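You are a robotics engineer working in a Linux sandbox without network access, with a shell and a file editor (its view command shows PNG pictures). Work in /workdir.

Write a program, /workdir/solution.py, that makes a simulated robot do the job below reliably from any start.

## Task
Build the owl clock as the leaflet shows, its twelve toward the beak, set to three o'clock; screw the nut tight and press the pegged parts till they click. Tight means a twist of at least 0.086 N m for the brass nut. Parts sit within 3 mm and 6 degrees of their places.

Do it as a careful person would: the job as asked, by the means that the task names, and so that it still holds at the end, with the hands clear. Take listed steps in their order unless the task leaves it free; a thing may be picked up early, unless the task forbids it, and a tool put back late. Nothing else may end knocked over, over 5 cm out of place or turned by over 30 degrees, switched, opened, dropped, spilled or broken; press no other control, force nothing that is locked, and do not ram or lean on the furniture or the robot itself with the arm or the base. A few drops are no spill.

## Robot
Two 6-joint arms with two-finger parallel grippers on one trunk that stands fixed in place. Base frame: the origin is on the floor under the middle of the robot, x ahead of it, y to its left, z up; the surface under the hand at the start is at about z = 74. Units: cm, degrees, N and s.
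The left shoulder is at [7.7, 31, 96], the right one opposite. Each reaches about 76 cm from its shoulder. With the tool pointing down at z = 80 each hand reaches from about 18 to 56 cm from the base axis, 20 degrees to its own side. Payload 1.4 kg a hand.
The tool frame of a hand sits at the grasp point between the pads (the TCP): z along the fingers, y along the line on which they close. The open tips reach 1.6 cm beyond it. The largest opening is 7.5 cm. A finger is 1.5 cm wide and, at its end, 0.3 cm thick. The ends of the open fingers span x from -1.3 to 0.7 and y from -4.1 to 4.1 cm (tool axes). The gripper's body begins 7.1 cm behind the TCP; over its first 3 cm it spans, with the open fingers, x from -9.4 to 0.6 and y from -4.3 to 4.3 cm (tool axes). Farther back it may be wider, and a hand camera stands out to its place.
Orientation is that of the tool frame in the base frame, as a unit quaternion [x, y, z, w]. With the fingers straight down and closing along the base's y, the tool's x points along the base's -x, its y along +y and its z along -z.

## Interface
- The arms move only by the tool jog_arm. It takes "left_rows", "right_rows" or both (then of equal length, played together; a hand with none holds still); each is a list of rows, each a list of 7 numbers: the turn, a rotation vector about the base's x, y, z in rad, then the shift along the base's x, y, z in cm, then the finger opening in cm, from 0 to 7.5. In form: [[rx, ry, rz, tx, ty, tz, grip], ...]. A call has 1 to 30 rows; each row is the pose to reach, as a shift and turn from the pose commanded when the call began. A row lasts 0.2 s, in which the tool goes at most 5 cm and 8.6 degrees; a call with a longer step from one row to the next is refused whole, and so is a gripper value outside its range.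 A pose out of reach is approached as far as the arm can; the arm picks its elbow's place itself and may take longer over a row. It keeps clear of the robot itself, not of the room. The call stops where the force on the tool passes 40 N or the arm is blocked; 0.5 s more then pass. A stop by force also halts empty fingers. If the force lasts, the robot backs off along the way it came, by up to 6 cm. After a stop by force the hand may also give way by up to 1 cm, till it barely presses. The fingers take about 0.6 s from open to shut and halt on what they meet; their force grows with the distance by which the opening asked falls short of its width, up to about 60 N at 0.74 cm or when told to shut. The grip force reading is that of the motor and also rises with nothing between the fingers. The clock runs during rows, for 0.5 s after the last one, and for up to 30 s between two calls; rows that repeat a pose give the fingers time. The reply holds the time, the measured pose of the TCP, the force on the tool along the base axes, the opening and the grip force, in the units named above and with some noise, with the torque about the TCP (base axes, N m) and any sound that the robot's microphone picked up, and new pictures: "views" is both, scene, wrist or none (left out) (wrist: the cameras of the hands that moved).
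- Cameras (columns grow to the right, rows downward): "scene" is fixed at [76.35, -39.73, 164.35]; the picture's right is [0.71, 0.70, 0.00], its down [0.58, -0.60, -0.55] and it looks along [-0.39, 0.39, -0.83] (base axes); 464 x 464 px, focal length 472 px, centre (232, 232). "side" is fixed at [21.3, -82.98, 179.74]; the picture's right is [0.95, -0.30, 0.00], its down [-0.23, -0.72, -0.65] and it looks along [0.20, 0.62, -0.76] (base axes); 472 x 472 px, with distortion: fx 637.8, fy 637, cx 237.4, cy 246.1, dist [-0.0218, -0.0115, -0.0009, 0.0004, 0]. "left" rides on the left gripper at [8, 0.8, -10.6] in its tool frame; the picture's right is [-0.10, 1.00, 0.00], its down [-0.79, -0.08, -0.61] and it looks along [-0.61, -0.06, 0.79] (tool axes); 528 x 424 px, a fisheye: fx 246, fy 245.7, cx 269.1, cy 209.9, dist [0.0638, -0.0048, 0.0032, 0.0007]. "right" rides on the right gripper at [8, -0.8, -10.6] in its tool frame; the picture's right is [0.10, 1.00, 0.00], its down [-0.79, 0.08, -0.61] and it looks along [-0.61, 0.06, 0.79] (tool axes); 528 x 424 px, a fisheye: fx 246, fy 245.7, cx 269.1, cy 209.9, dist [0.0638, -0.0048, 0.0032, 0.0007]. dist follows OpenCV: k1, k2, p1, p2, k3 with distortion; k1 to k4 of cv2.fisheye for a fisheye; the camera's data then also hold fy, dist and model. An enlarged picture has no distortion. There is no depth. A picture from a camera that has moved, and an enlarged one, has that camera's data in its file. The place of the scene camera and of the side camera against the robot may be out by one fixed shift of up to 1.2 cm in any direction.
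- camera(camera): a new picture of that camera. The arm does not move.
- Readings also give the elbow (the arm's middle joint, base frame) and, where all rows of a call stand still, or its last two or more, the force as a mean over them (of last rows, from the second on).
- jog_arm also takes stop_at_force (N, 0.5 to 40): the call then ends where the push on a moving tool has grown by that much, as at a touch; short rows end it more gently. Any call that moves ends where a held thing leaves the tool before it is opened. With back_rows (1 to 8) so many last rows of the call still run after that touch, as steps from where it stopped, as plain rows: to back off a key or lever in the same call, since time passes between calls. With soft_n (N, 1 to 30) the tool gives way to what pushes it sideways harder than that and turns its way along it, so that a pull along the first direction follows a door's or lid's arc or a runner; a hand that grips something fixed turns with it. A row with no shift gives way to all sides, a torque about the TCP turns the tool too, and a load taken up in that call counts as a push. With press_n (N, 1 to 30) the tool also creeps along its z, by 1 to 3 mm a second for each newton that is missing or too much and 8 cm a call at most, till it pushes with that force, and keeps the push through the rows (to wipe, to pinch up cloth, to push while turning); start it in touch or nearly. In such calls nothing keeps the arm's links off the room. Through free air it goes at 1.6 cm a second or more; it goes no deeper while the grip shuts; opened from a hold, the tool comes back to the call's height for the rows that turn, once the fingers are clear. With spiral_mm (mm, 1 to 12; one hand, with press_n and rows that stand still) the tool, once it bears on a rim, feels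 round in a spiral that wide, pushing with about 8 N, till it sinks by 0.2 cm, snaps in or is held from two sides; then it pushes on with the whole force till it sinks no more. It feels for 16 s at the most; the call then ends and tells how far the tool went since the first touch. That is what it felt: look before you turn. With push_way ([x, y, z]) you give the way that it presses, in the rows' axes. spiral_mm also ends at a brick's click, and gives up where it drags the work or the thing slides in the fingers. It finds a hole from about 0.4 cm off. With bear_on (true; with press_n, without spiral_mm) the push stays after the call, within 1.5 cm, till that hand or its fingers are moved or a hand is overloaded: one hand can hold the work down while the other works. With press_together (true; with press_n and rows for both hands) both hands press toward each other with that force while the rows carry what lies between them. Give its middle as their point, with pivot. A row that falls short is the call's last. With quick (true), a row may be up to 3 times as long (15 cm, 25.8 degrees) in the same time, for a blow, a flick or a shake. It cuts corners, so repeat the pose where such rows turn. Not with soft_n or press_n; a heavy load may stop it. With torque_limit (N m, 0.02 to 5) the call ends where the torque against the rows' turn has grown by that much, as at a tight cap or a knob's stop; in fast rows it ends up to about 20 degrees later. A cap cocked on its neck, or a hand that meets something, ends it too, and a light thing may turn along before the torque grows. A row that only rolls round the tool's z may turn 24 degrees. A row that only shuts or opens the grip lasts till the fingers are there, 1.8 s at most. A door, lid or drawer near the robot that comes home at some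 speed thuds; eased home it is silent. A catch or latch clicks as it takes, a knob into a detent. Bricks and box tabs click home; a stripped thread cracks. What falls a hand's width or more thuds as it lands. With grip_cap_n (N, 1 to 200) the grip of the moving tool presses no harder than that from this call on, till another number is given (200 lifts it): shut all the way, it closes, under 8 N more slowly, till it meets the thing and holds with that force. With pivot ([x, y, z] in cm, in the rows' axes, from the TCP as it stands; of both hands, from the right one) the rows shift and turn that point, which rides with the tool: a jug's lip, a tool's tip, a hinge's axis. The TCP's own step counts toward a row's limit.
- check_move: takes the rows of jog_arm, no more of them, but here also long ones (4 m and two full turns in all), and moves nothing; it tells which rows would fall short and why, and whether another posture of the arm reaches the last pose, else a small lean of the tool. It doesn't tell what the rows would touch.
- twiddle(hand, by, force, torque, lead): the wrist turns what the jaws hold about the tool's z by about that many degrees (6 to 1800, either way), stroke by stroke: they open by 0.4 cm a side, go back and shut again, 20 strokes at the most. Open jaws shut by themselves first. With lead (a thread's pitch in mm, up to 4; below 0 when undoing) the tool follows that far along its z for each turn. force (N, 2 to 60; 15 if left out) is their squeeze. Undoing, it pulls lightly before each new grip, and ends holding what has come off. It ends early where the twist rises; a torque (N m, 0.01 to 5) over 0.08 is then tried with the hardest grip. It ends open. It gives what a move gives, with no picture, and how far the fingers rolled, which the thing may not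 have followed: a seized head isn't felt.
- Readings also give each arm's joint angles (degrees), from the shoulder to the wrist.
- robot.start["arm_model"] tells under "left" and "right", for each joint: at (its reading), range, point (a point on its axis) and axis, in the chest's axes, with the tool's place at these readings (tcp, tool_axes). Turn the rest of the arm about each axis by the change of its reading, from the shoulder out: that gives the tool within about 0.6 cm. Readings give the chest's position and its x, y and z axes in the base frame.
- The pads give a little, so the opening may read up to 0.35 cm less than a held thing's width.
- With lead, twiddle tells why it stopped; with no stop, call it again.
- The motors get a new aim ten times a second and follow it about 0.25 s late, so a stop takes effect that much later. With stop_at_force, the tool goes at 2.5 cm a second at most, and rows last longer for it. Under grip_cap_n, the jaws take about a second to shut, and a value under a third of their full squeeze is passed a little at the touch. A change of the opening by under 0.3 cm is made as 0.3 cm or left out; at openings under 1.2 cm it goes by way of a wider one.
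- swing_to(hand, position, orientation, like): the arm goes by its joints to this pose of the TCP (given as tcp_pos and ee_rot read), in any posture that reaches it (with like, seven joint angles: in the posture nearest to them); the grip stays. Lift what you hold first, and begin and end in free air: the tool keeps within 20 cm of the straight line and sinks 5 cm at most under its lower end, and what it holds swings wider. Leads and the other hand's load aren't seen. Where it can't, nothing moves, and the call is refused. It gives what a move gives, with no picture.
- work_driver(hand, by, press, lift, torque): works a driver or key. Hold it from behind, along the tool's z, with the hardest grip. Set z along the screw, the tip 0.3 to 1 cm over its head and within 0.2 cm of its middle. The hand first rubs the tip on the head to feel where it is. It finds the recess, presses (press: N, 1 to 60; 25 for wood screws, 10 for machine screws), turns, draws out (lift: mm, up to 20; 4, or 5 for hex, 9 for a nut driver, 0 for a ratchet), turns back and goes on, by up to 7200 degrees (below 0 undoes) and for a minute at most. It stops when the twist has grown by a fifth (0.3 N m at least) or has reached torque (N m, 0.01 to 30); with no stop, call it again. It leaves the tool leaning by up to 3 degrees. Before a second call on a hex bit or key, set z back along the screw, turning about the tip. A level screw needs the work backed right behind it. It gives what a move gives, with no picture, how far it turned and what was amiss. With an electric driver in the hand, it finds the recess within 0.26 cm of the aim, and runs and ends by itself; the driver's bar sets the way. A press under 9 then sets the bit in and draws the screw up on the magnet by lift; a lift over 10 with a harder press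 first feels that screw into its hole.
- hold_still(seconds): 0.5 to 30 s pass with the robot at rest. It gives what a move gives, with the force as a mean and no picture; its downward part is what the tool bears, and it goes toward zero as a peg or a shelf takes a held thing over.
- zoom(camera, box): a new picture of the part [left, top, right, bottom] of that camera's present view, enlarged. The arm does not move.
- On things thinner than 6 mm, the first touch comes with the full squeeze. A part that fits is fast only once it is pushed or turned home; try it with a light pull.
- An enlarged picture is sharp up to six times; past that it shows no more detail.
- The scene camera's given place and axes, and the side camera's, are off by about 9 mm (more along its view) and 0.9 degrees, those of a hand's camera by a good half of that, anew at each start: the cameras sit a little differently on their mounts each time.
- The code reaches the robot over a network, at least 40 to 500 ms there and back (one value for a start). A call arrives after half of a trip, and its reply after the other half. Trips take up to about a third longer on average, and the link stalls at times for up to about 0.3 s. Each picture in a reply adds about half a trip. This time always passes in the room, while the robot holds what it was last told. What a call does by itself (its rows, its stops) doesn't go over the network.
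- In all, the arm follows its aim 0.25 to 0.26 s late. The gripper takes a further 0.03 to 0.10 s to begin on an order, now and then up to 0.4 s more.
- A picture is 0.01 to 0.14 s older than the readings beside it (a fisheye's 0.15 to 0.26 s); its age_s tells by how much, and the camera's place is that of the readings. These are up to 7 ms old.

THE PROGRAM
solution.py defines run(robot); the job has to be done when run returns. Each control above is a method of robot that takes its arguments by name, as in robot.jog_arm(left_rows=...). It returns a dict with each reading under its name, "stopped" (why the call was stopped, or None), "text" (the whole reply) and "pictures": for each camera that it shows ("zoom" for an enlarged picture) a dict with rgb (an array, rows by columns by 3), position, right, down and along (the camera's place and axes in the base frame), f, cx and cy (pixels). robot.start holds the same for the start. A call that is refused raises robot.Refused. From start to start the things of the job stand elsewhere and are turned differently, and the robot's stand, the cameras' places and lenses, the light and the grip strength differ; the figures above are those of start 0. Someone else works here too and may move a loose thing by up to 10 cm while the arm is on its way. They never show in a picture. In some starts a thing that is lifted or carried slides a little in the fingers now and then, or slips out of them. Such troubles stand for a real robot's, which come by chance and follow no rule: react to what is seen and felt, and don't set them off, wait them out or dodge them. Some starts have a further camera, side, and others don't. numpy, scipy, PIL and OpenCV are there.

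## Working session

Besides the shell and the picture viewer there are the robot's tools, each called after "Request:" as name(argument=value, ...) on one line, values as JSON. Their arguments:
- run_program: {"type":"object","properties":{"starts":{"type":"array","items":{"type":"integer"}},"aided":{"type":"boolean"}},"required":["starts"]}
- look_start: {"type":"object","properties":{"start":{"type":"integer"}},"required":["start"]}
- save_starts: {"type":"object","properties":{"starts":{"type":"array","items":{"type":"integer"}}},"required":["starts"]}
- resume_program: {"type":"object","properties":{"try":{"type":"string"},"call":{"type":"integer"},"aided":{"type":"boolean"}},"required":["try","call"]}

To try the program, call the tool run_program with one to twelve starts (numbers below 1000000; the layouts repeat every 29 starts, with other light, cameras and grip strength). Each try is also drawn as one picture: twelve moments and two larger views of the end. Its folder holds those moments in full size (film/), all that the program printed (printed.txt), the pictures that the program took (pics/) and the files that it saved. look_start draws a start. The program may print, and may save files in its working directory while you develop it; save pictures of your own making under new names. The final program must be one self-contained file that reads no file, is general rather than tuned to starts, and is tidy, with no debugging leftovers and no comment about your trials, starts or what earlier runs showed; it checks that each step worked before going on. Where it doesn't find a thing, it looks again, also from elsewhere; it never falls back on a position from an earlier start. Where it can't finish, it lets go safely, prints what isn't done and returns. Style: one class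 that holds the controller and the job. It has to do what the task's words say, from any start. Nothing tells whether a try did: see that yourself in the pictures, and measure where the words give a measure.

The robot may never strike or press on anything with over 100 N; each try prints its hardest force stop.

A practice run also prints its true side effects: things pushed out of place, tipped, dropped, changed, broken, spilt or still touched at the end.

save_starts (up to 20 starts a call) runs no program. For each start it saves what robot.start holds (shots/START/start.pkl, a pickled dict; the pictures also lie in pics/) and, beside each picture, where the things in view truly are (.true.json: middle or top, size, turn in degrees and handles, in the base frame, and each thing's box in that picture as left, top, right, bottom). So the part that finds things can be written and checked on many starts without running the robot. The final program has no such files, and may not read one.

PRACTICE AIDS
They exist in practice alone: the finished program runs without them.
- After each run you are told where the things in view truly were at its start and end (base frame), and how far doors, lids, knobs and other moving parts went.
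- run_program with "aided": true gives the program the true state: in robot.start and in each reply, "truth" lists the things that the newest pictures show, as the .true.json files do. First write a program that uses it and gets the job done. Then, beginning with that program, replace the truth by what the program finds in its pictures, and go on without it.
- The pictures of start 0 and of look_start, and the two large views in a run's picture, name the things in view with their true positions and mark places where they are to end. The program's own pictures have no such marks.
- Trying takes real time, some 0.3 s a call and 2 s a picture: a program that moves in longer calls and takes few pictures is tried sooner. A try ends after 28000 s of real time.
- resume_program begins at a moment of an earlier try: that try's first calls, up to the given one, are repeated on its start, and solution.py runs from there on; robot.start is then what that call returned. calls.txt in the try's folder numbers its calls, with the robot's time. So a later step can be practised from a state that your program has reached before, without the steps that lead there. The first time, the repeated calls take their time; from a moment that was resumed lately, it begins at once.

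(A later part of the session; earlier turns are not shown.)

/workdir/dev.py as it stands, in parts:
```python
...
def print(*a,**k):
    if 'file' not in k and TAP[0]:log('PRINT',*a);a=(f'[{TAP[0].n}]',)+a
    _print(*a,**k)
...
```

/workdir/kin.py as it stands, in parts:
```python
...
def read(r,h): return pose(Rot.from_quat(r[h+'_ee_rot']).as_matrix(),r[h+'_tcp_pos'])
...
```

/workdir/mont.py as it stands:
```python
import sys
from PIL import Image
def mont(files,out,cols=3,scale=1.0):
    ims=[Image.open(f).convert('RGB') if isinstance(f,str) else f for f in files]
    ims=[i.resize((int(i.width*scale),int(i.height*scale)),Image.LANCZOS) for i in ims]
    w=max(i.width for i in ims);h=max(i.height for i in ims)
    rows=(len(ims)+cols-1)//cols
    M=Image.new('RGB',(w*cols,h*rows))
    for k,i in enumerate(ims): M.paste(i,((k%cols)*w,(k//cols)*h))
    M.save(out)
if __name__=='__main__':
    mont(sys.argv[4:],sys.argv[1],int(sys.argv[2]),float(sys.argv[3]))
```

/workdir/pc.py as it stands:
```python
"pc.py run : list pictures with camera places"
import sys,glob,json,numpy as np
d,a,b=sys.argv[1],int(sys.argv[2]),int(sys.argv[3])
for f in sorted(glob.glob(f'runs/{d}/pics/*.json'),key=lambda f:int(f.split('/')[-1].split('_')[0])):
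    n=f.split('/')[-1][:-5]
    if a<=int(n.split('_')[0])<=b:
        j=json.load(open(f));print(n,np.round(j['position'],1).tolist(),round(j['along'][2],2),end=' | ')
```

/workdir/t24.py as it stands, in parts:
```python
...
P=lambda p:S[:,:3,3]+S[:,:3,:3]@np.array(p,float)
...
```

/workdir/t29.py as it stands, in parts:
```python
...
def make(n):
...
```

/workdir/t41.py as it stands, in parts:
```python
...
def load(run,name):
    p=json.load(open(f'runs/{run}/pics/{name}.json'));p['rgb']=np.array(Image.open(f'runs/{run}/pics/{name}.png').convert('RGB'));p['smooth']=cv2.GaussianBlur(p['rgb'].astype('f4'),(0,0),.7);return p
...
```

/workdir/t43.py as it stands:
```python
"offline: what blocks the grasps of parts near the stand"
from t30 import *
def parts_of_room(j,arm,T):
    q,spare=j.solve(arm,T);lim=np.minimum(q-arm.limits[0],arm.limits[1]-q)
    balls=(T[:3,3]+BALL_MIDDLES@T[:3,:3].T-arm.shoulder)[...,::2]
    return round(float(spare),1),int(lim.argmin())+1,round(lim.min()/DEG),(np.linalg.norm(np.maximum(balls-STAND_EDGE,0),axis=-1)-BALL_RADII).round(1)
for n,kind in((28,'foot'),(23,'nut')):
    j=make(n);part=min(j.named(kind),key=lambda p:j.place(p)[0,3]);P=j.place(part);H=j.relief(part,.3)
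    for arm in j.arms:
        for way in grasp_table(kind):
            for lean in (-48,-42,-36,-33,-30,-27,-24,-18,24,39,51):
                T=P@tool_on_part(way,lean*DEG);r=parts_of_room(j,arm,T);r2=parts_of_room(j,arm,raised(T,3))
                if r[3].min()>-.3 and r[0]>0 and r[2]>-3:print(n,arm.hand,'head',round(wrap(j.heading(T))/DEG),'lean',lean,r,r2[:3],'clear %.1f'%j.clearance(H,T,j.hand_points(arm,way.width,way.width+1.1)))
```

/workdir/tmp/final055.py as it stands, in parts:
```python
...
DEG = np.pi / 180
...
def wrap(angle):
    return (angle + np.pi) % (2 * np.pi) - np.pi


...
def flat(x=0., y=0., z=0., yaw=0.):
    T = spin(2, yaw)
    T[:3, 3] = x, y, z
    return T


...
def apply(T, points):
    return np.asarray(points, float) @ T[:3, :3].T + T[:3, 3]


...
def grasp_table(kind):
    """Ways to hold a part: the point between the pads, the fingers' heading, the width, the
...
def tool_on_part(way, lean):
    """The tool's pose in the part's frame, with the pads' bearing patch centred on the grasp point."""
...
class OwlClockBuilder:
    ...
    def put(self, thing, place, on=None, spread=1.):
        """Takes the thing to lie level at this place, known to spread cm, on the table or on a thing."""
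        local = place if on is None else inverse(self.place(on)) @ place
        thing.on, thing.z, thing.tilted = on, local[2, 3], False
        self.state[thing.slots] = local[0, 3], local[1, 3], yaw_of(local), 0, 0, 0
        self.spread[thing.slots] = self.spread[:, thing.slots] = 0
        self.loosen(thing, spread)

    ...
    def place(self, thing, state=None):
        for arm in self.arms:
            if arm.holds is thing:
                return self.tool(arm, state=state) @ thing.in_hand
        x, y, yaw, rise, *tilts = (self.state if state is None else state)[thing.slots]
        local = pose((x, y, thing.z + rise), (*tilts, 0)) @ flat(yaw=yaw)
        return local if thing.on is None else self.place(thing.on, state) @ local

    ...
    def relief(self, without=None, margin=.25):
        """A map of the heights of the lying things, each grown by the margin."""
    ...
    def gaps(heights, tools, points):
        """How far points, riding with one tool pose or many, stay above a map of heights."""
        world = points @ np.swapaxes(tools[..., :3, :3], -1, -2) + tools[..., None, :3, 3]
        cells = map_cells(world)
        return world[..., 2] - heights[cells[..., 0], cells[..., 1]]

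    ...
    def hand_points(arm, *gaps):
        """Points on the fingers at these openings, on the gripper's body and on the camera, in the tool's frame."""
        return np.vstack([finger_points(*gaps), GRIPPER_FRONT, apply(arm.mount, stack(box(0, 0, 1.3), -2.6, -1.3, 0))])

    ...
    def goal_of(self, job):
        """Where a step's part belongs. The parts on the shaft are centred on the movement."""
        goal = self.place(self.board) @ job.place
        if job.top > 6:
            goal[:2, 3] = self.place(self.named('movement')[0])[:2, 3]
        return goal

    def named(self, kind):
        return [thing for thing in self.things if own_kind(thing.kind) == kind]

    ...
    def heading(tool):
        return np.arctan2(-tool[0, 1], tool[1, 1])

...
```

View /workdir/runs/055_start202/film.png

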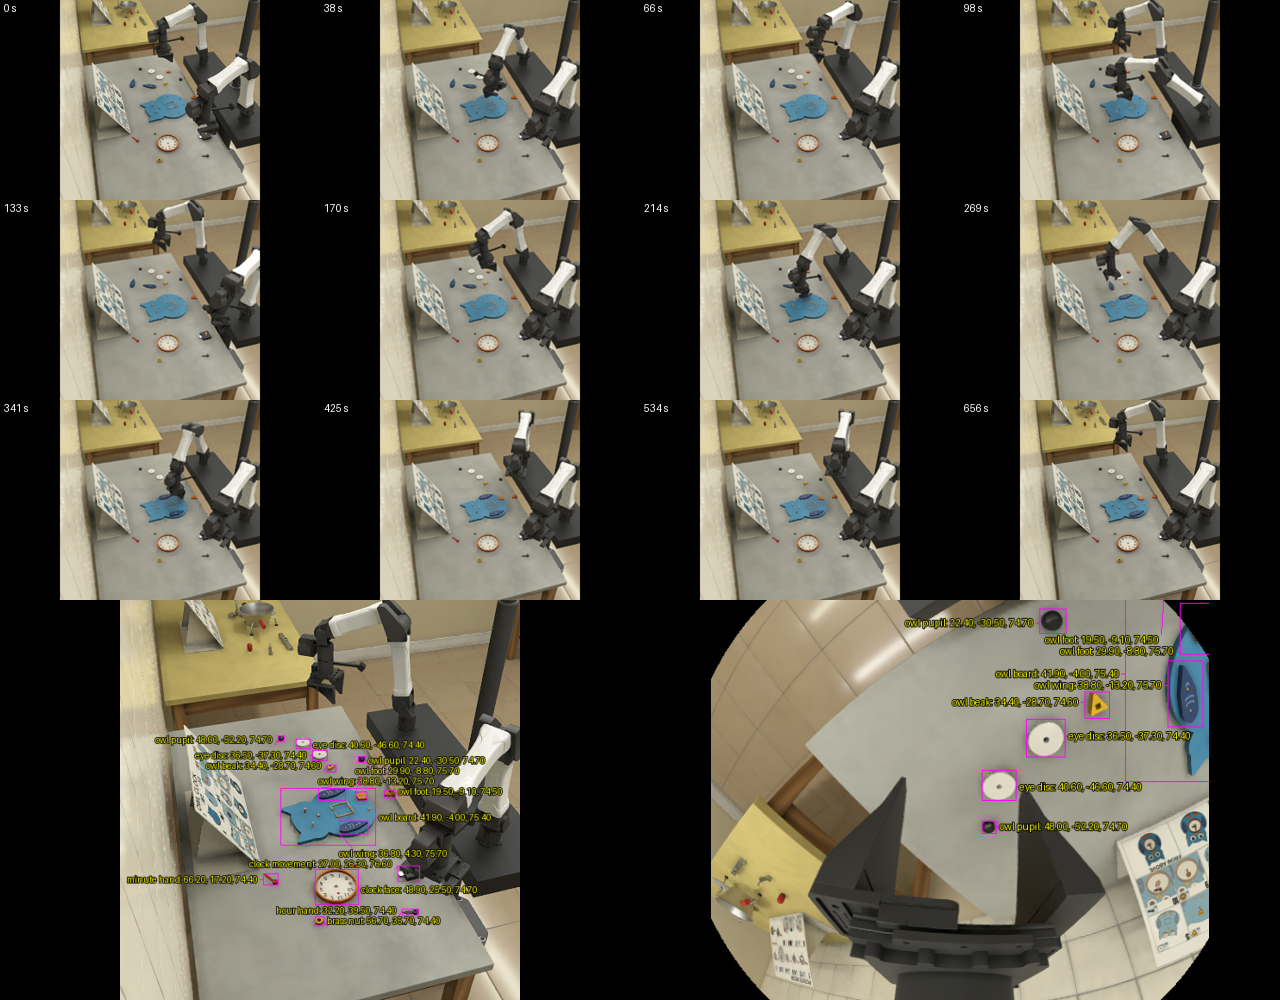

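View /workdir/runs/055_start197/film.png

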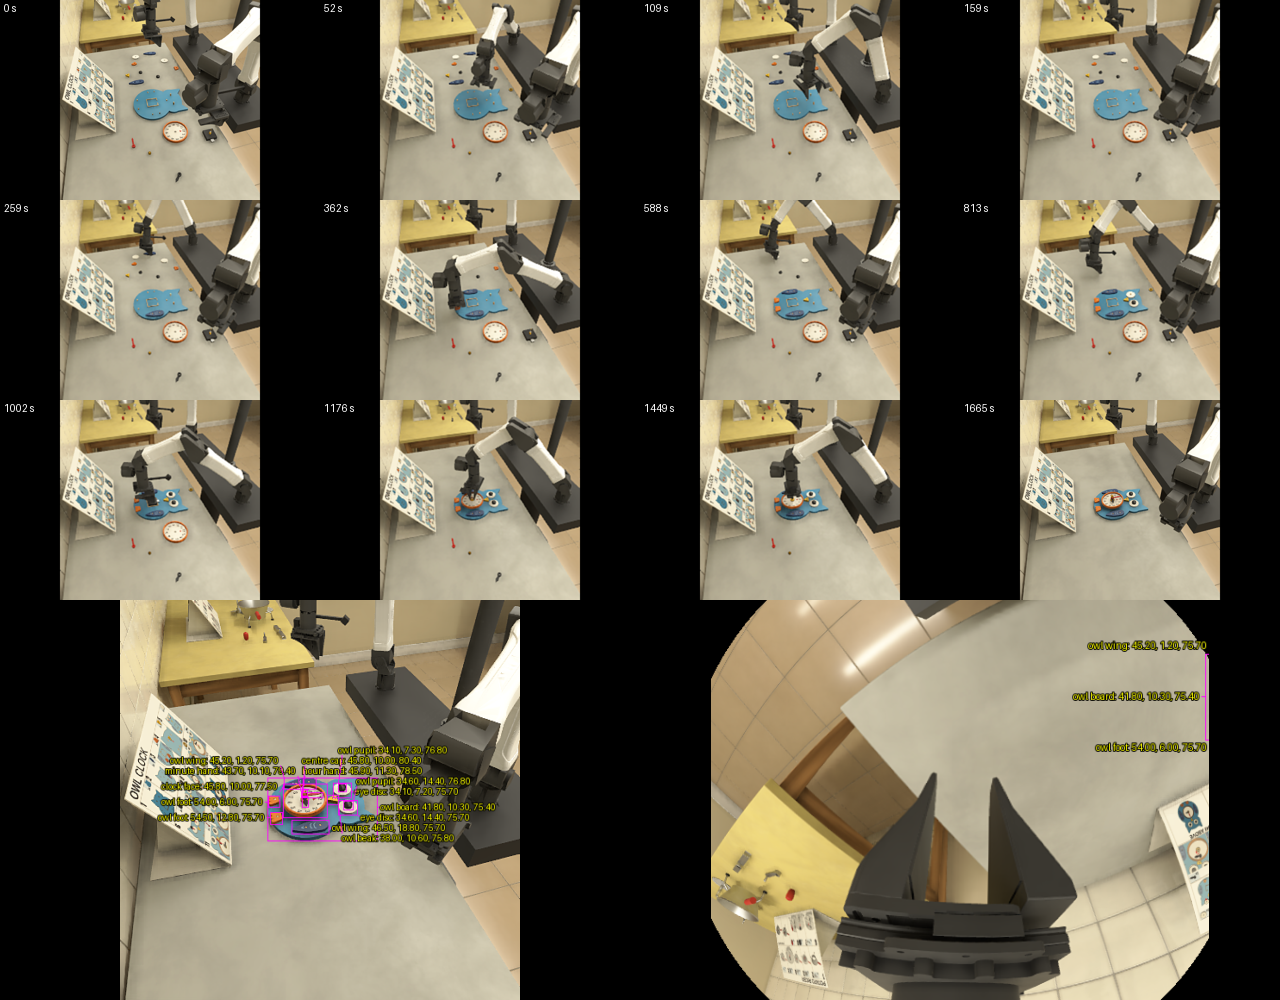

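```bash
cd /workdir && sed -n 200,222p runs/055_start202/calls.txt | tr '\n' ';'; echo; python pc.py 055_start202 229 252; python mont.py tmp/m.png 3 0.8 runs/055_start202/pics/{231_zoom,234_zoom,236_zoom,243_zoom,246_right,247_zoom}.png; echo; grep -n -v "jog_arm$\|zoom$\|camera$" runs/055_start197/calls.txt | head -30
```

```text
200 362.8 s jog_arm;201 362.9 s zoom;202 366.1 s jog_arm;203 366.2 s zoom;204 368.3 s jog_arm;205 370.2 s jog_arm;206 371.8 s jog_arm;207 373.8 s jog_arm;208 375.2 s jog_arm;209 377.0 s jog_arm;210 377.1 s zoom;211 383.1 s jog_arm;212 383.2 s camera;213 384.1 s zoom;214 393.5 s jog_arm;215 393.6 s camera;216 394.5 s zoom;217 403.9 s jog_arm;218 404.1 s camera;219 404.9 s zoom;220 416.3 s jog_arm;221 416.4 s camera;222 417.2 s zoom;
230_right [20.6, -10.1, 90.0] -0.75 | 231_zoom [20.6, -10.1, 90.0] -0.75 | 234_zoom [20.8, -7.6, 93.4] -0.98 | 236_zoom [21.3, -7.2, 89.8] -0.96 | 243_zoom [20.1, -9.0, 92.0] -0.97 | 246_right [16.0, -15.1, 102.4] -0.77 | 247_zoom [16.0, -15.1, 102.4] -0.77 | 249_right [15.8, -15.0, 102.5] -0.76 | 250_zoom [15.8, -15.0, 102.5] -0.76 | 
1:1 0.8 s swing_to
3:3 4.2 s swing_to
44:44 71.8 s swing_to
90:90 158.7 s swing_to
110:110 193.9 s swing_to
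141:141 245.5 s swing_to
190:190 336.5 s swing_to
219:219 390.8 s swing_to
238:238 422.5 s swing_to
273:273 497.4 s swing_to
351:351 633.1 s swing_to
364:364 659.5 s swing_to
394:394 715.2 s swing_to
442:442 805.9 s swing_to
470:470 855.9 s swing_to
583:583 1041.9 s swing_to
601:601 1074.1 s swing_to
```

View /workdir/tmp/m.png

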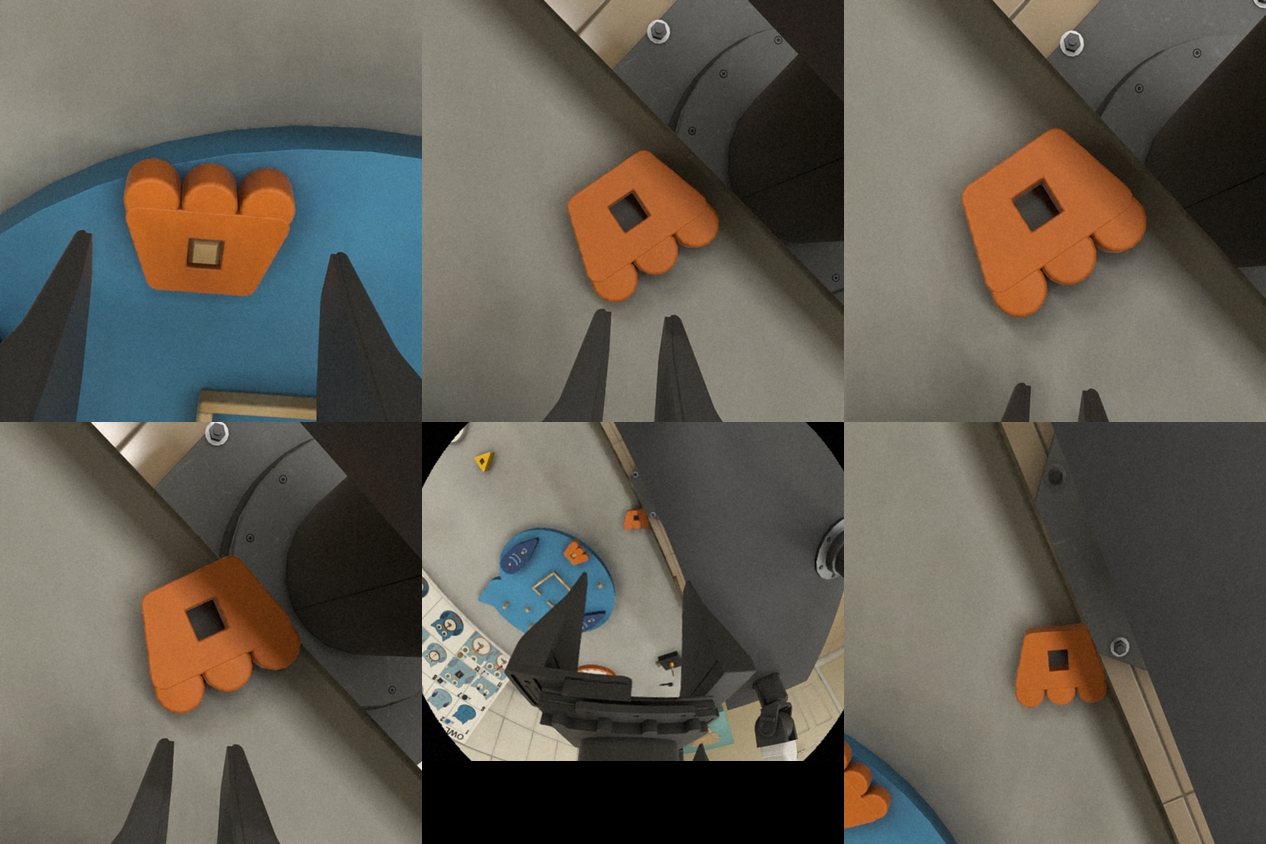

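```bash
cd /workdir && sed -n 322,396p runs/055_start197/calls.txt | tr '\n' ';'; echo; python pc.py 055_start197 380 480; ls runs/055_start197/film | tr '\n' ' '
```

```text
322 589.7 s jog_arm;323 591.7 s jog_arm;324 593.7 s jog_arm;325 593.7 s zoom;326 595.4 s jog_arm;327 595.5 s zoom;328 601.1 s jog_arm;329 601.2 s camera;330 601.4 s zoom;331 604.6 s jog_arm;332 604.7 s camera;333 604.9 s zoom;334 608.6 s jog_arm;335 610.6 s jog_arm;336 612.2 s jog_arm;337 612.3 s zoom;338 612.4 s camera;339 613.5 s jog_arm;340 615.3 s jog_arm;341 615.4 s camera;342 615.6 s zoom;343 621.8 s jog_arm;344 621.9 s zoom;345 625.2 s jog_arm;346 625.2 s zoom;347 627.3 s jog_arm;348 629.3 s jog_arm;349 631.2 s jog_arm;350 632.1 s jog_arm;351 633.1 s swing_to;352 639.7 s jog_arm;353 641.9 s jog_arm;354 641.9 s zoom;355 645.2 s jog_arm;356 645.3 s zoom;357 646.9 s jog_arm;358 648.5 s jog_arm;359 651.7 s jog_arm;360 653.7 s jog_arm;361 655.6 s jog_arm;362 657.6 s jog_arm;363 658.5 s jog_arm;364 659.5 s swing_to;365 666.1 s jog_arm;366 669.1 s jog_arm;367 669.2 s zoom;368 672.5 s jog_arm;369 672.5 s zoom;370 674.6 s jog_arm;371 676.6 s jog_arm;372 678.4 s jog_arm;373 678.4 s zoom;374 680.3 s jog_arm;375 680.4 s zoom;376 685.2 s jog_arm;377 685.3 s camera;378 685.5 s zoom;379 689.5 s jog_arm;380 689.5 s camera;381 689.8 s zoom;382 693.8 s jog_arm;383 697.0 s jog_arm;384 700.1 s jog_arm;385 702.1 s jog_arm;386 703.9 s jog_arm;387 704.0 s zoom;388 704.1 s camera;389 705.7 s jog_arm;390 707.5 s jog_arm;391 707.5 s camera;392 707.8 s zoom;393 714.4 s jog_arm;394 715.2 s swing_to;395 721.8 s jog_arm;396 725.1 s jog_arm;
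380_right [32.2, 4.3, 85.7] -0.61 | 383_right [32.2, 4.2, 87.9] -0.63 | 384_zoom [32.2, 4.2, 87.9] -0.63 | 387_zoom [25.1, -40.4, 90.5] -0.73 | 389_zoom [25.7, -40.3, 86.6] -0.72 | 397_zoom [23.3, -21.7, 89.8] -0.67 | 399_zoom [24.2, -21.6, 85.4] -0.65 | 411_zoom [27.9, -40.4, 90.6] -0.73 | 413_zoom [28.5, -40.4, 86.8] -0.73 | 417_zoom [27.9, -40.6, 85.4] -0.73 | 419_zoom [28.1, -40.5, 87.3] -0.73 | 421_right [34.8, -2.0, 91.1] -0.71 | 422_zoom [34.7, -2.0, 91.1] -0.71 | 424_right [34.9, -2.3, 89.5] -0.71 | 425_zoom [34.9, -2.3, 89.5] -0.71 | 432_zoom [34.6, -2.0, 87.0] -0.73 | 433_right [34.6, -2.0, 87.0] -0.73 | 436_right [34.7, -2.1, 89.6] -0.74 | 437_zoom [34.7, -2.1, 89.6] -0.74 | 442_zoom [43.8, -12.0, 91.4] -0.77 | 444_zoom [43.6, -12.3, 88.2] -0.78 | 449_zoom [43.6, -12.3, 86.6] -0.77 | 451_zoom [43.7, -11.7, 87.4] -0.77 | 453_left [40.5, 19.1, 90.7] -0.77 | 454_zoom [40.5, 19.1, 90.7] -0.77 | 456_left [40.5, 19.2, 89.3] -0.77 | 457_zoom [40.5, 19.2, 89.3] -0.77 | 462_left [40.5, 19.1, 89.5] -0.77 | 463_zoom [40.5, 19.1, 89.5] -0.77 | 474_left [40.6, 19.1, 89.7] -0.77 | 475_zoom [40.6, 19.1, 89.6] -0.77 | 00_0s.png 01_52s.png 02_109s.png 03_159s.png 04_259s.png 05_362s.png 06_588s.png 07_813s.png 08_1002s.png 09_1176s.png 10_1449s.png 11_1665s.png 
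```

```bash
cd /workdir && python mont.py tmp/m.png 4 0.7 runs/055_start197/pics/{384_zoom,387_zoom,389_zoom,397_zoom,399_zoom,411_zoom,413_zoom,417_zoom}.png; python - <<'EOF'
import json,numpy as np
for n in '387_zoom 389_zoom 397_zoom 399_zoom 411_zoom 413_zoom 417_zoom'.split():
    j=json.load(open(f'/workdir/runs/055_start197/pics/{n}.json'));print(n,np.round(j['position'],1),np.round(j['along'],2),np.round(j['right'],2))
EOF
```

```text
387_zoom [ 25.1 -40.4  90.5] [ 0.09  0.67 -0.74] [-0.99  0.15  0.02]
389_zoom [ 25.7 -40.3  86.6] [ 0.15  0.67 -0.72] [-0.99  0.16 -0.05]
397_zoom [ 23.3 -21.7  89.8] [ 0.23 -0.7  -0.67] [ 0.93  0.35 -0.05]
399_zoom [ 24.2 -21.6  85.4] [ 0.26 -0.71 -0.65] [ 0.94  0.35 -0.  ]
411_zoom [ 27.9 -40.4  90.6] [-0.08  0.68 -0.73] [-0.99 -0.11  0.01]
413_zoom [ 28.5 -40.4  86.8] [-0.03  0.68 -0.73] [-0.99 -0.1  -0.05]
417_zoom [ 27.9 -40.6  85.4] [-0.08  0.68 -0.73] [-0.99 -0.1   0.02]
```

View /workdir/tmp/m.png

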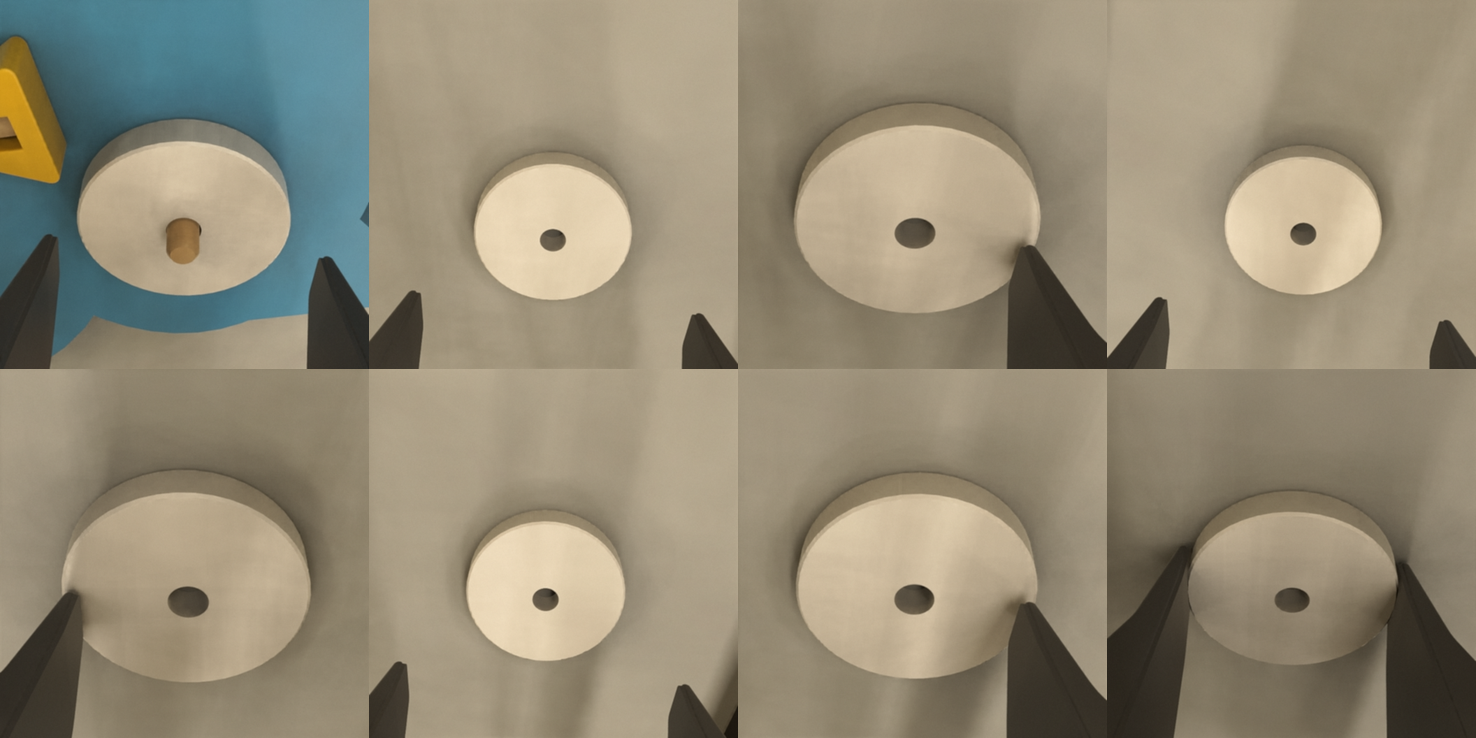

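```bash
cd /workdir && cat runs/04[5-9]*/notes.txt runs/05*/notes.txt 2>/dev/null | grep " down " | python -c "
import sys,re,numpy as np
Z=[]
for l in sys.stdin:
    v=re.findall(r'-?\d+\.\d*(?:e-?\d+)?',l.split('down')[1])
    Z.append([float(x) for x in v[:3]])
Z=np.array(Z);print(len(Z));print(np.percentile(Z[:,2],[0,.5,1,2,5,10,50,90,99,100]));print(np.sort(Z[:,2])[:30])
"; grep -n " down " runs/04[5-9]*/notes.txt runs/05*/notes.txt | awk '{v=$NF; gsub(/\]/,"",v); if (v=="") {v=$(NF-1)}; if (v+0<-0.3) print}' | head -20; sed -n 85,137p src/a_geometry.py
```

```text
643
[-0.53   -0.1637 -0.1116 -0.07   -0.06   -0.05    0.04    0.17    0.4616
  0.67  ]
[-0.53 -0.35 -0.19 -0.17 -0.14 -0.13 -0.12 -0.1  -0.08 -0.07 -0.07 -0.07
 -0.07 -0.07 -0.07 -0.07 -0.07 -0.07 -0.07 -0.07 -0.07 -0.07 -0.07 -0.06
 -0.06 -0.06 -0.06 -0.06 -0.06 -0.06]
runs/049_start46/notes.txt:146:[494] down [-0.52  0.02 -0.53]
runs/049_start46/notes.txt:160:[514] down [-0.24 -0.   -0.35]
def step_between(A, B):
    """The step with which nudge takes A to B."""
    D = inverse(A) @ B
    return np.r_[D[:3, 3], turn_of(D)]


def raised(T, height):
    return flat(z=height) @ T


# ------------------------------------------------------------------ the arm's geometry

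DOWN = np.diag([-1., 1, -1, 1])
SHOULDER_OFFSET, UPPER_ARM, FOREARM, ELBOW_BEND, WRIST_LINK = 2.0, 26.4, 25.224, 13.761 * DEG, 7.4
WRIST_IN_TOOL = np.array([-4.4, 0, -16.63])
# Balls round the camera and the gripper, and the front edge (x and z from a shoulder) of the robot's stand,
# taken higher than it is because a press is commanded below the hand.
BALL_MIDDLES, BALL_RADII = np.array([[8, 0, -10.6], [-3.5, 0, -4.8]]), np.array([4, 8.5])
STAND_EDGE = np.array([9, -10.5])


def forward(shoulder, q):
    """The tool's pose at the joint angles q."""
    pitch = np.cumsum(q[1:4]) - [0, ELBOW_BEND, 0]
    links = np.array([UPPER_ARM, FOREARM, WRIST_LINK])
    T = spin(1, pitch[2] - np.pi) @ spin(0, q[4] - np.pi / 2) @ spin(2, q[5]) @ DOWN
    T[:3, 3] = [SHOULDER_OFFSET + links @ np.sin(pitch), 0, links @ np.cos(pitch)] - T[:3, :3] @ WRIST_IN_TOOL
    return flat(*shoulder, -q[0]) @ T


def backward(shoulder, T):
    """Joint angles for one tool pose or many, and by how many cm each lies within reach."""
    wrist = T[..., :3, 3] + T[..., :3, :3] @ WRIST_IN_TOOL - shoulder
    q1 = -np.arctan2(wrist[..., 1], wrist[..., 0])
    M = spin(2, q1) @ T @ DOWN
    pitch = np.pi + np.arctan2(M[..., 0, 2], M[..., 2, 2])
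    q5 = np.pi / 2 - np.arcsin(np.clip(M[..., 1, 2], -1, 1))
    q6 = np.arctan2(M[..., 1, 0], M[..., 1, 1])
    out = np.hypot(wrist[..., 0], wrist[..., 1]) - SHOULDER_OFFSET - WRIST_LINK * np.sin(pitch)
    up = wrist[..., 2] - WRIST_LINK * np.cos(pitch)
    span = np.hypot(out, up)
    bend = np.arccos(np.clip((span ** 2 - UPPER_ARM ** 2 - FOREARM ** 2) / (2 * UPPER_ARM * FOREARM), -1, .999))
    q2 = np.arctan2(out, up) - np.arctan2(FOREARM * np.sin(bend), UPPER_ARM + FOREARM * np.cos(bend))
    q3 = bend + ELBOW_BEND
    return np.stack([q1, q2, q3, pitch - q2 - q3, q5, q6], -1), UPPER_ARM + FOREARM - span


def upright(x, y, z, yaw=0., lean=0.):
    """A tool pose pointing down, its fingers leaning forward in the direction yaw."""
    return flat(x, y, z, yaw) @ spin(1, -lean) @ DOWN
```

Request:
save_starts(starts=[202,197])

```text
shots/202: start.pkl, pics/000_scene.true.json, pics/000_right.true.json, pics/000_left.true.json, pics/000_side.true.json
shots/197: start.pkl, pics/000_scene.true.json, pics/000_right.true.json, pics/000_left.true.json, pics/000_side.true.json
```

```bash
cd /workdir && grep -n "^\[49[0-9]\]\|^\[51[0-9]\]\|^\[48[5-9]\]" runs/049_start46/log.txt | cut -c1-200 | head -30
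```

```text
168:[486] blob [32.13 29.22] 32.5 True movement 0.85 True [74.] [31.93 29.31 74.1   0.59  0.5  95.98]
169:[486] tab [ 0.52 15.3   2.    0.6 ]
170:[486] plan movement left 0.0 0.25 [  31.96   29.3  -174.03] False
171:[488] tab [10.62  0.86  0.75  0.55]
172:[494] gripping at [-0.08  0.51 -0.53 -0.43  0.8   0.07]
173:[496] gap 0.0 5.1 -0.31
174:[497] PRINT Setback: the fingers have missed the movement.
175:[497] plan movement left 16.0 1.21 [  31.97   29.31 -174.12] False
176:[499] PRINT Setback: the movement is not where it was.
182:[510]   surprise movement 59.2 0.94 211 [-0.52 -0.02 -0.   -0.46  0.01 -1.04]
183:[514] gripping at [-0.04  0.24 -0.35  0.13  0.61  0.11]
184:[516] gap 3.0 5.1 -0.09
185:[517] PRINT Setback: the fingers have missed the movement.
186:[517] plan movement left 0.0 4.16 [ 25.02  29.87 179.21] False
187:[519] PRINT Setback: the movement is not where it was.
```

```bash
cd /workdir && cat > t45.py <<'EOF'
"offline: the foot by the stand, by start"
from t30 import *
from t43x import parts_of_room
for n in (28,202):
    j=make(n);print(n,[a.shoulder.round(1) for a in j.arms],j.arms[1].mount[:3,3].round(1))
    kind='foot';part=min(j.named(kind),key=lambda p:j.place(p)[0,3]);P=j.place(part)
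    job=[s for s in j.steps if s.kind==kind][1]
    for s in j.steps:
        if s is job:break
        q=min([p for p in j.named(s.kind) if not p.done and p is not part],key=lambda p:-j.place(p)[0,3])
        j.put(q,j.goal_of(s),j.board);q.done=True;s.part=q
    H=j.relief(part,.3);arm=j.arms[1]
    for dx in (0,-1):
      for way in grasp_table(kind)[:2]:
        for lean in (-42,-39,-36,-33,-30,-27,-24):
            T=flat(dx)@P@tool_on_part(way,lean*DEG);r=parts_of_room(j,arm,T)
            pts=j.hand_points(arm,way.width,way.width+1.1);g=j.gaps(H,T,pts);k=g.argmin()
            if r[2]>0:print(dx,'head',round(wrap(j.heading(T))/DEG),'lean',lean,r,'clear %.1f'%g.min(),apply(T,pts[k]).round(1))
EOF
python - <<'EOF'
s=open('/workdir/t43.py').read()
open('/workdir/t43x.py','w').write(s[:s.index('for n,kind')])
EOF
python t45.py; grep -n "GRIPPER_FRONT\|GRIPPER_BODY" -A3 src/b_models.py | head -30; cat t24.py | head -40
```

```text
28 [array([ 6., 30., 96.]), array([  6., -30.,  96.])] [  8.   -0.8 -10.6]
0 head 168 lean -42 (27.5, 3, 37, array([ 1.3, -8.5])) clear 0.2 [21.4 -7.  74.2]
0 head 168 lean -39 (28.0, 3, 36, array([ 1.9, -8.5])) clear 0.2 [21.4 -7.  74.2]
0 head 168 lean -36 (28.4, 3, 35, array([ 2.5, -8.5])) clear 0.2 [21.4 -7.  74.2]
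0 head 168 lean -33 (28.7, 3, 34, array([ 3.1, -8.5])) clear 0.2 [21.3 -7.  74.2]
0 head 168 lean -30 (29.0, 3, 33, array([ 3.6, -8.5])) clear 0.2 [21.1 -6.9 74.2]
0 head 168 lean -27 (29.2, 3, 33, array([ 4.2, -8.5])) clear 0.2 [21.  -6.9 74.2]
0 head 168 lean -24 (29.3, 6, 32, array([ 4.7, -8.4])) clear 0.2 [20.9 -6.9 74.2]
0 head -12 lean -42 (15.1, 4, 33, array([3.5, 2.9])) clear -1.6 [30.7 -9.2 74.5]
0 head -12 lean -39 (16.0, 4, 36, array([2.9, 2.8])) clear -1.1 [29.1 -8.8 75. ]
0 head -12 lean -36 (16.8, 4, 39, array([2.3, 2.6])) clear -0.7 [29.  -8.8 75.4]
0 head -12 lean -33 (17.6, 4, 41, array([1.8, 2.6])) clear -0.2 [29.1 -8.9 75.9]
0 head -12 lean -30 (18.3, 4, 44, array([1.3, 2.5])) clear 0.2 [ 19.9 -10.1  74.2]
0 head -12 lean -27 (19.0, 4, 46, array([0.8, 2.5])) clear 0.2 [ 20.  -10.1  74.2]
0 head -12 lean -24 (19.7, 4, 49, array([0.2, 2.4])) clear 0.2 [ 20.1 -10.1  74.2]
-1 head 168 lean -42 (27.2, 3, 38, array([ 0.5, -8.5])) clear 0.2 [20.4 -7.  74.2]
-1 head 168 lean -39 (27.7, 3, 36, array([ 1.1, -8.5])) clear 0.2 [20.4 -7.  74.2]
-1 head 168 lean -36 (28.2, 3, 35, array([ 1.7, -8.5])) clear 0.2 [20.4 -7.  74.2]
-1 head 168 lean -33 (28.6, 3, 34, array([ 2.2, -8.5])) clear 0.2 [20.3 -7.  74.2]
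-1 head 168 lean -30 (28.9, 3, 34, array([ 2.7, -8.5])) clear 0.2 [20.1 -6.9 74.2]
-1 head 168 lean -27 (29.1, 3, 33, array([ 3.2, -8.5])) clear 0.2 [20.  -6.9 74.2]
-1 head 168 lean -24 (29.3, 3, 32, array([ 3.8, -8.5])) clear 0.2 [19.9 -6.9 74.2]
-1 head -12 lean -42 (16.0, 4, 35, array([2.6, 1.9])) clear -1.6 [29.7 -9.2 74.5]
-1 head -12 lean -39 (16.8, 4, 38, array([2.1, 1.8])) clear -1.1 [29.7 -9.2 75. ]
-1 head -12 lean -36 (17.7, 4, 41, array([1.5, 1.6])) clear -0.6 [28.3 -7.5 75.4]
-1 head -12 lean -33 (18.4, 4, 43, array([1. , 1.6])) clear -0.1 [28.4 -7.5 75.9]
-1 head -12 lean -30 (19.1, 4, 45, array([0.5, 1.5])) clear 0.2 [ 18.9 -10.1  74.2]
-1 head -12 lean -27 (19.9, 4, 48, array([0.1, 1.5])) clear 0.2 [ 19.  -10.1  74.2]
-1 head -12 lean -24 (20.6, 4, 50, array([-0.4,  1.4])) clear 0.2 [ 19.1 -10.1  74.2]
202 [array([ 6., 30., 96.]), array([  6., -30.,  96.])] [  8.   -0.7 -10.6]
0 head 168 lean -42 (27.5, 3, 37, array([ 1.3, -8.5])) clear 0.2 [21.4 -7.  74.2]
0 head 168 lean -39 (28.0, 3, 36, array([ 1.9, -8.5])) clear 0.2 [21.4 -7.  74.2]
0 head 168 lean -36 (28.4, 3, 35, array([ 2.6, -8.5])) clear 0.2 [21.4 -7.  74.2]
0 head 168 lean -33 (28.7, 3, 34, array([ 3.1, -8.5])) clear 0.2 [21.3 -7.  74.2]
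0 head 168 lean -30 (29.0, 3, 33, array([ 3.6, -8.5])) clear 0.2 [21.1 -6.9 74.2]
0 head 168 lean -27 (29.2, 3, 33, array([ 4.2, -8.5])) clear 0.2 [21.  -6.9 74.2]
0 head 168 lean -24 (29.3, 6, 32, array([ 4.7, -8.4])) clear 0.2 [20.9 -6.9 74.2]
0 head -12 lean -42 (15.1, 4, 33, array([3.5, 2.9])) clear -1.6 [30.7 -9.2 74.5]
0 head -12 lean -39 (16.0, 4, 36, array([2.9, 2.8])) clear -1.1 [29.1 -8.8 75. ]
0 head -12 lean -36 (16.8, 4, 39, array([2.3, 2.6])) clear -0.7 [29.  -8.8 75.4]
0 head -12 lean -33 (17.6, 4, 41, array([1.8, 2.6])) clear -0.2 [29.1 -8.9 75.9]
0 head -12 lean -30 (18.3, 4, 44, array([1.3, 2.5])) clear 0.2 [ 19.9 -10.1  74.2]
0 head -12 lean -27 (19.0, 4, 46, array([0.8, 2.5])) clear 0.2 [ 20.  -10.1  74.2]
0 head -12 lean -24 (19.7, 4, 49, array([0.2, 2.4])) clear 0.2 [ 20.1 -10.1  74.2]
-1 head 168 lean -42 (27.2, 3, 38, array([ 0.5, -8.5])) clear 0.2 [20.4 -7.  74.2]
-1 head 168 lean -39 (27.7, 3, 36, array([ 1.1, -8.5])) clear 0.2 [20.4 -7.  74.2]
-1 head 168 lean -36 (28.2, 3, 35, array([ 1.7, -8.5])) clear 0.2 [20.4 -7.  74.2]
-1 head 168 lean -33 (28.6, 3, 34, array([ 2.3, -8.5])) clear 0.2 [20.3 -7.  74.2]
-1 head 168 lean -30 (28.9, 3, 34, array([ 2.7, -8.5])) clear 0.2 [20.1 -6.9 74.2]
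-1 head 168 lean -27 (29.1, 3, 33, array([ 3.3, -8.5])) clear 0.2 [20.  -6.9 74.2]
-1 head 168 lean -24 (29.3, 3, 32, array([ 3.8, -8.5])) clear 0.2 [19.9 -6.9 74.2]
-1 head -12 lean -42 (16.0, 4, 35, array([2.6, 1.9])) clear -1.6 [29.7 -9.2 74.5]
-1 head -12 lean -39 (16.8, 4, 38, array([2.1, 1.8])) clear -1.1 [29.7 -9.2 75. ]
-1 head -12 lean -36 (17.7, 4, 40, array([1.5, 1.6])) clear -0.6 [28.3 -7.5 75.4]
-1 head -12 lean -33 (18.4, 4, 43, array([1. , 1.6])) clear -0.1 [28.4 -7.5 75.9]
-1 head -12 lean -30 (19.1, 4, 45, array([0.6, 1.5])) clear 0.2 [ 18.9 -10.1  74.2]
-1 head -12 lean -27 (19.9, 4, 48, array([0.1, 1.5])) clear 0.2 [ 19.  -10.1  74.2]
-1 head -12 lean -24 (20.6, 4, 50, array([-0.4,  1.4])) clear 0.2 [ 19.1 -10.1  74.2]
107:GRIPPER_FRONT = np.array([(x, y * width, z) for y in np.linspace(-1, 1, 9) for x in (-9.4, -4.4, .6)
108-                          for width, z in ((4.8, -7.1), (5.5, -9))])
109:GRIPPER_BODY = [solid('dark', stack(box(-4.4, 0, 5, 5), -25, -7.1), pitch=9)]
110-
111-# A part's origin lies under its hole, and its y axis points to the owl's head when it is in place.
112-MODELS = dict(
from dev import *
from collections import Counter
D=sum((pickle.load(open(f'runs/037_start{s}/body.pkl','rb')) for s in (43,30)),[])
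print(Counter(re.sub(r'[\d.]+ (cm|deg)','',t.split('hand ')[1])[:90] for *_,t in D).most_common(6))
S=[]
for hand,sh,mount,A,B,t in D:
    m=re.search(r"short: row 4 \(row 4: the arm would meet the robot's body; short by ([\d.]+) cm and 0.0",t)
    if m:
        T=B.copy();T[0,3]+=float(m[1]);s=np.sign(sh[1])
        if s<0:M=np.diag([1,-1,1,1.]);T=M@T@M
        S.append(T)
S=np.array(S);pickle.dump(S,open('tmp/body.pkl','wb'));print(len(S),D[0][2][:3,3])
P=lambda p:S[:,:3,3]+S[:,:3,:3]@np.array(p,float)
im=np.full((700,1300,3),255,'u1')
for k,(name,p) in enumerate((('tcp',[0,0,0]),('wrist',WRIST_IN_TOOL),('cam',[8,.8,-10.6]),('body',[-4.4,0,-9]))):
    for x,y,z in P(p):
        cv2.circle(im,(int(k*320+(x-8)*10),int(480-y*9)),2,(int(np.clip((z-P(p)[:,2].min())*16,0,255)),0,120),-1)
    cv2.putText(im,name,(k*320+100,20),0,.6,(0,0,0))
    for x in (10,20,30):cv2.line(im,(k*320+(x-8)*10,30),(k*320+(x-8)*10,690),(190,190,190))
for y in range(-20,50,10):cv2.line(im,(0,480-y*9),(1300,480-y*9),(190,190,190));cv2.putText(im,str(y),(0,480-y*9),0,.4,(0,0,0))
Image.fromarray(im).save('tmp/m.png')
```

```bash
cd /workdir && python pc.py 055_start190 395 470; echo; python pc.py 055_start196 190 300
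```

```text
395_right [56.2, -10.9, 90.6] -0.7 | 396_zoom [56.2, -10.9, 90.6] -0.7 | 398_right [56.4, -11.2, 89.1] -0.71 | 399_zoom [56.4, -11.2, 89.1] -0.71 | 411_right [56.2, -11.3, 89.8] -0.7 | 412_zoom [56.2, -11.3, 89.8] -0.7 | 414_zoom [24.7, -24.6, 88.4] -0.56 | 416_zoom [25.0, -24.5, 84.2] -0.53 | 420_zoom [24.6, -24.7, 83.5] -0.56 | 422_zoom [24.7, -24.5, 85.4] -0.56 | 424_right [42.2, -4.7, 89.1] -0.55 | 425_zoom [42.2, -4.7, 89.1] -0.55 | 427_right [42.3, -4.9, 87.5] -0.54 | 428_zoom [42.3, -4.9, 87.5] -0.54 | 439_right [42.0, -5.0, 88.3] -0.57 | 440_zoom [42.0, -5.0, 88.3] -0.57 | 444_zoom [38.2, 18.2, 90.9] -0.7 | 446_zoom [38.3, 18.0, 87.1] -0.7 | 453_zoom [38.2, 18.0, 86.6] -0.71 | 456_zoom [38.0, 19.7, 92.4] -0.79 | 458_left [21.9, 29.8, 100.5] -0.66 | 459_zoom [21.9, 29.8, 100.5] -0.66 | 461_zoom [30.4, 15.8, 89.6] -0.59 | 463_zoom [30.9, 15.7, 85.8] -0.6 | 466_zoom [30.5, 15.7, 84.9] -0.59 | 468_zoom [30.6, 15.8, 86.6] -0.59 | 470_left [27.7, 1.0, 88.6] -0.57 | 
191_left [29.1, 28.4, 94.3] -0.7 | 192_zoom [29.1, 28.4, 94.3] -0.7 | 196_zoom [23.4, -33.3, 90.2] -0.72 | 198_right [20.9, -34.4, 102.1] -0.76 | 199_zoom [20.9, -34.4, 102.1] -0.76 | 202_zoom [48.9, -19.4, 90.7] -0.77 | 204_zoom [49.1, -19.4, 87.1] -0.77 | 208_zoom [48.8, -19.5, 85.6] -0.77 | 210_zoom [48.8, -19.3, 87.1] -0.77 | 214_right [27.5, -1.4, 90.6] -0.8 | 215_zoom [27.5, -1.4, 90.6] -0.8 | 217_right [27.6, -1.0, 89.5] -0.8 | 218_zoom [27.6, -1.0, 89.5] -0.8 | 230_right [27.4, -1.3, 90.7] -0.82 | 231_zoom [27.4, -1.3, 90.7] -0.82 | 233_zoom [24.6, -39.6, 90.2] -0.72 | 236_zoom [25.3, -39.6, 86.3] -0.71 | 240_zoom [24.7, -39.8, 85.3] -0.72 | 243_zoom [24.5, -41.0, 89.2] -0.62 | 245_right [24.4, -32.2, 104.1] -0.9 | 246_zoom [24.4, -32.2, 104.1] -0.9 | 249_zoom [20.8, -24.1, 90.0] -0.69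 | 251_zoom [21.4, -24.3, 85.7] -0.67 | 255_zoom [20.7, -24.1, 84.9] -0.7 | 258_zoom [21.0, -24.1, 86.8] -0.69 | 261_right [27.6, 4.0, 90.1] -0.71 | 262_zoom [27.6, 4.0, 90.1] -0.71 | 264_right [27.6, 4.2, 88.8] -0.71 | 265_zoom [27.6, 4.2, 88.8] -0.71 | 272_right [27.7, 3.9, 88.4] -0.71 | 273_zoom [27.7, 3.9, 88.4] -0.71 | 284_right [27.3, 3.7, 89.3] -0.73 | 286_zoom [27.3, 3.7, 89.4] -0.73 | 290_zoom [29.3, -12.6, 90.7] -0.7 | 292_zoom [29.4, -12.7, 87.1] -0.69 | 298_zoom [29.2, -12.5, 85.4] -0.7 | 300_zoom [29.5, -12.3, 86.4] -0.7 | 
```

```bash
cd /workdir && python mont.py tmp/m.png 5 0.6 runs/055_start190/pics/{444,446,453,456,459}_zoom.png runs/055_start196/pics/{233,236,240,243,246}_zoom.png runs/055_start190/pics/{461,463,466}_zoom.png runs/055_start196/pics/{251,255}_zoom.png
```

```text
(no output)
```

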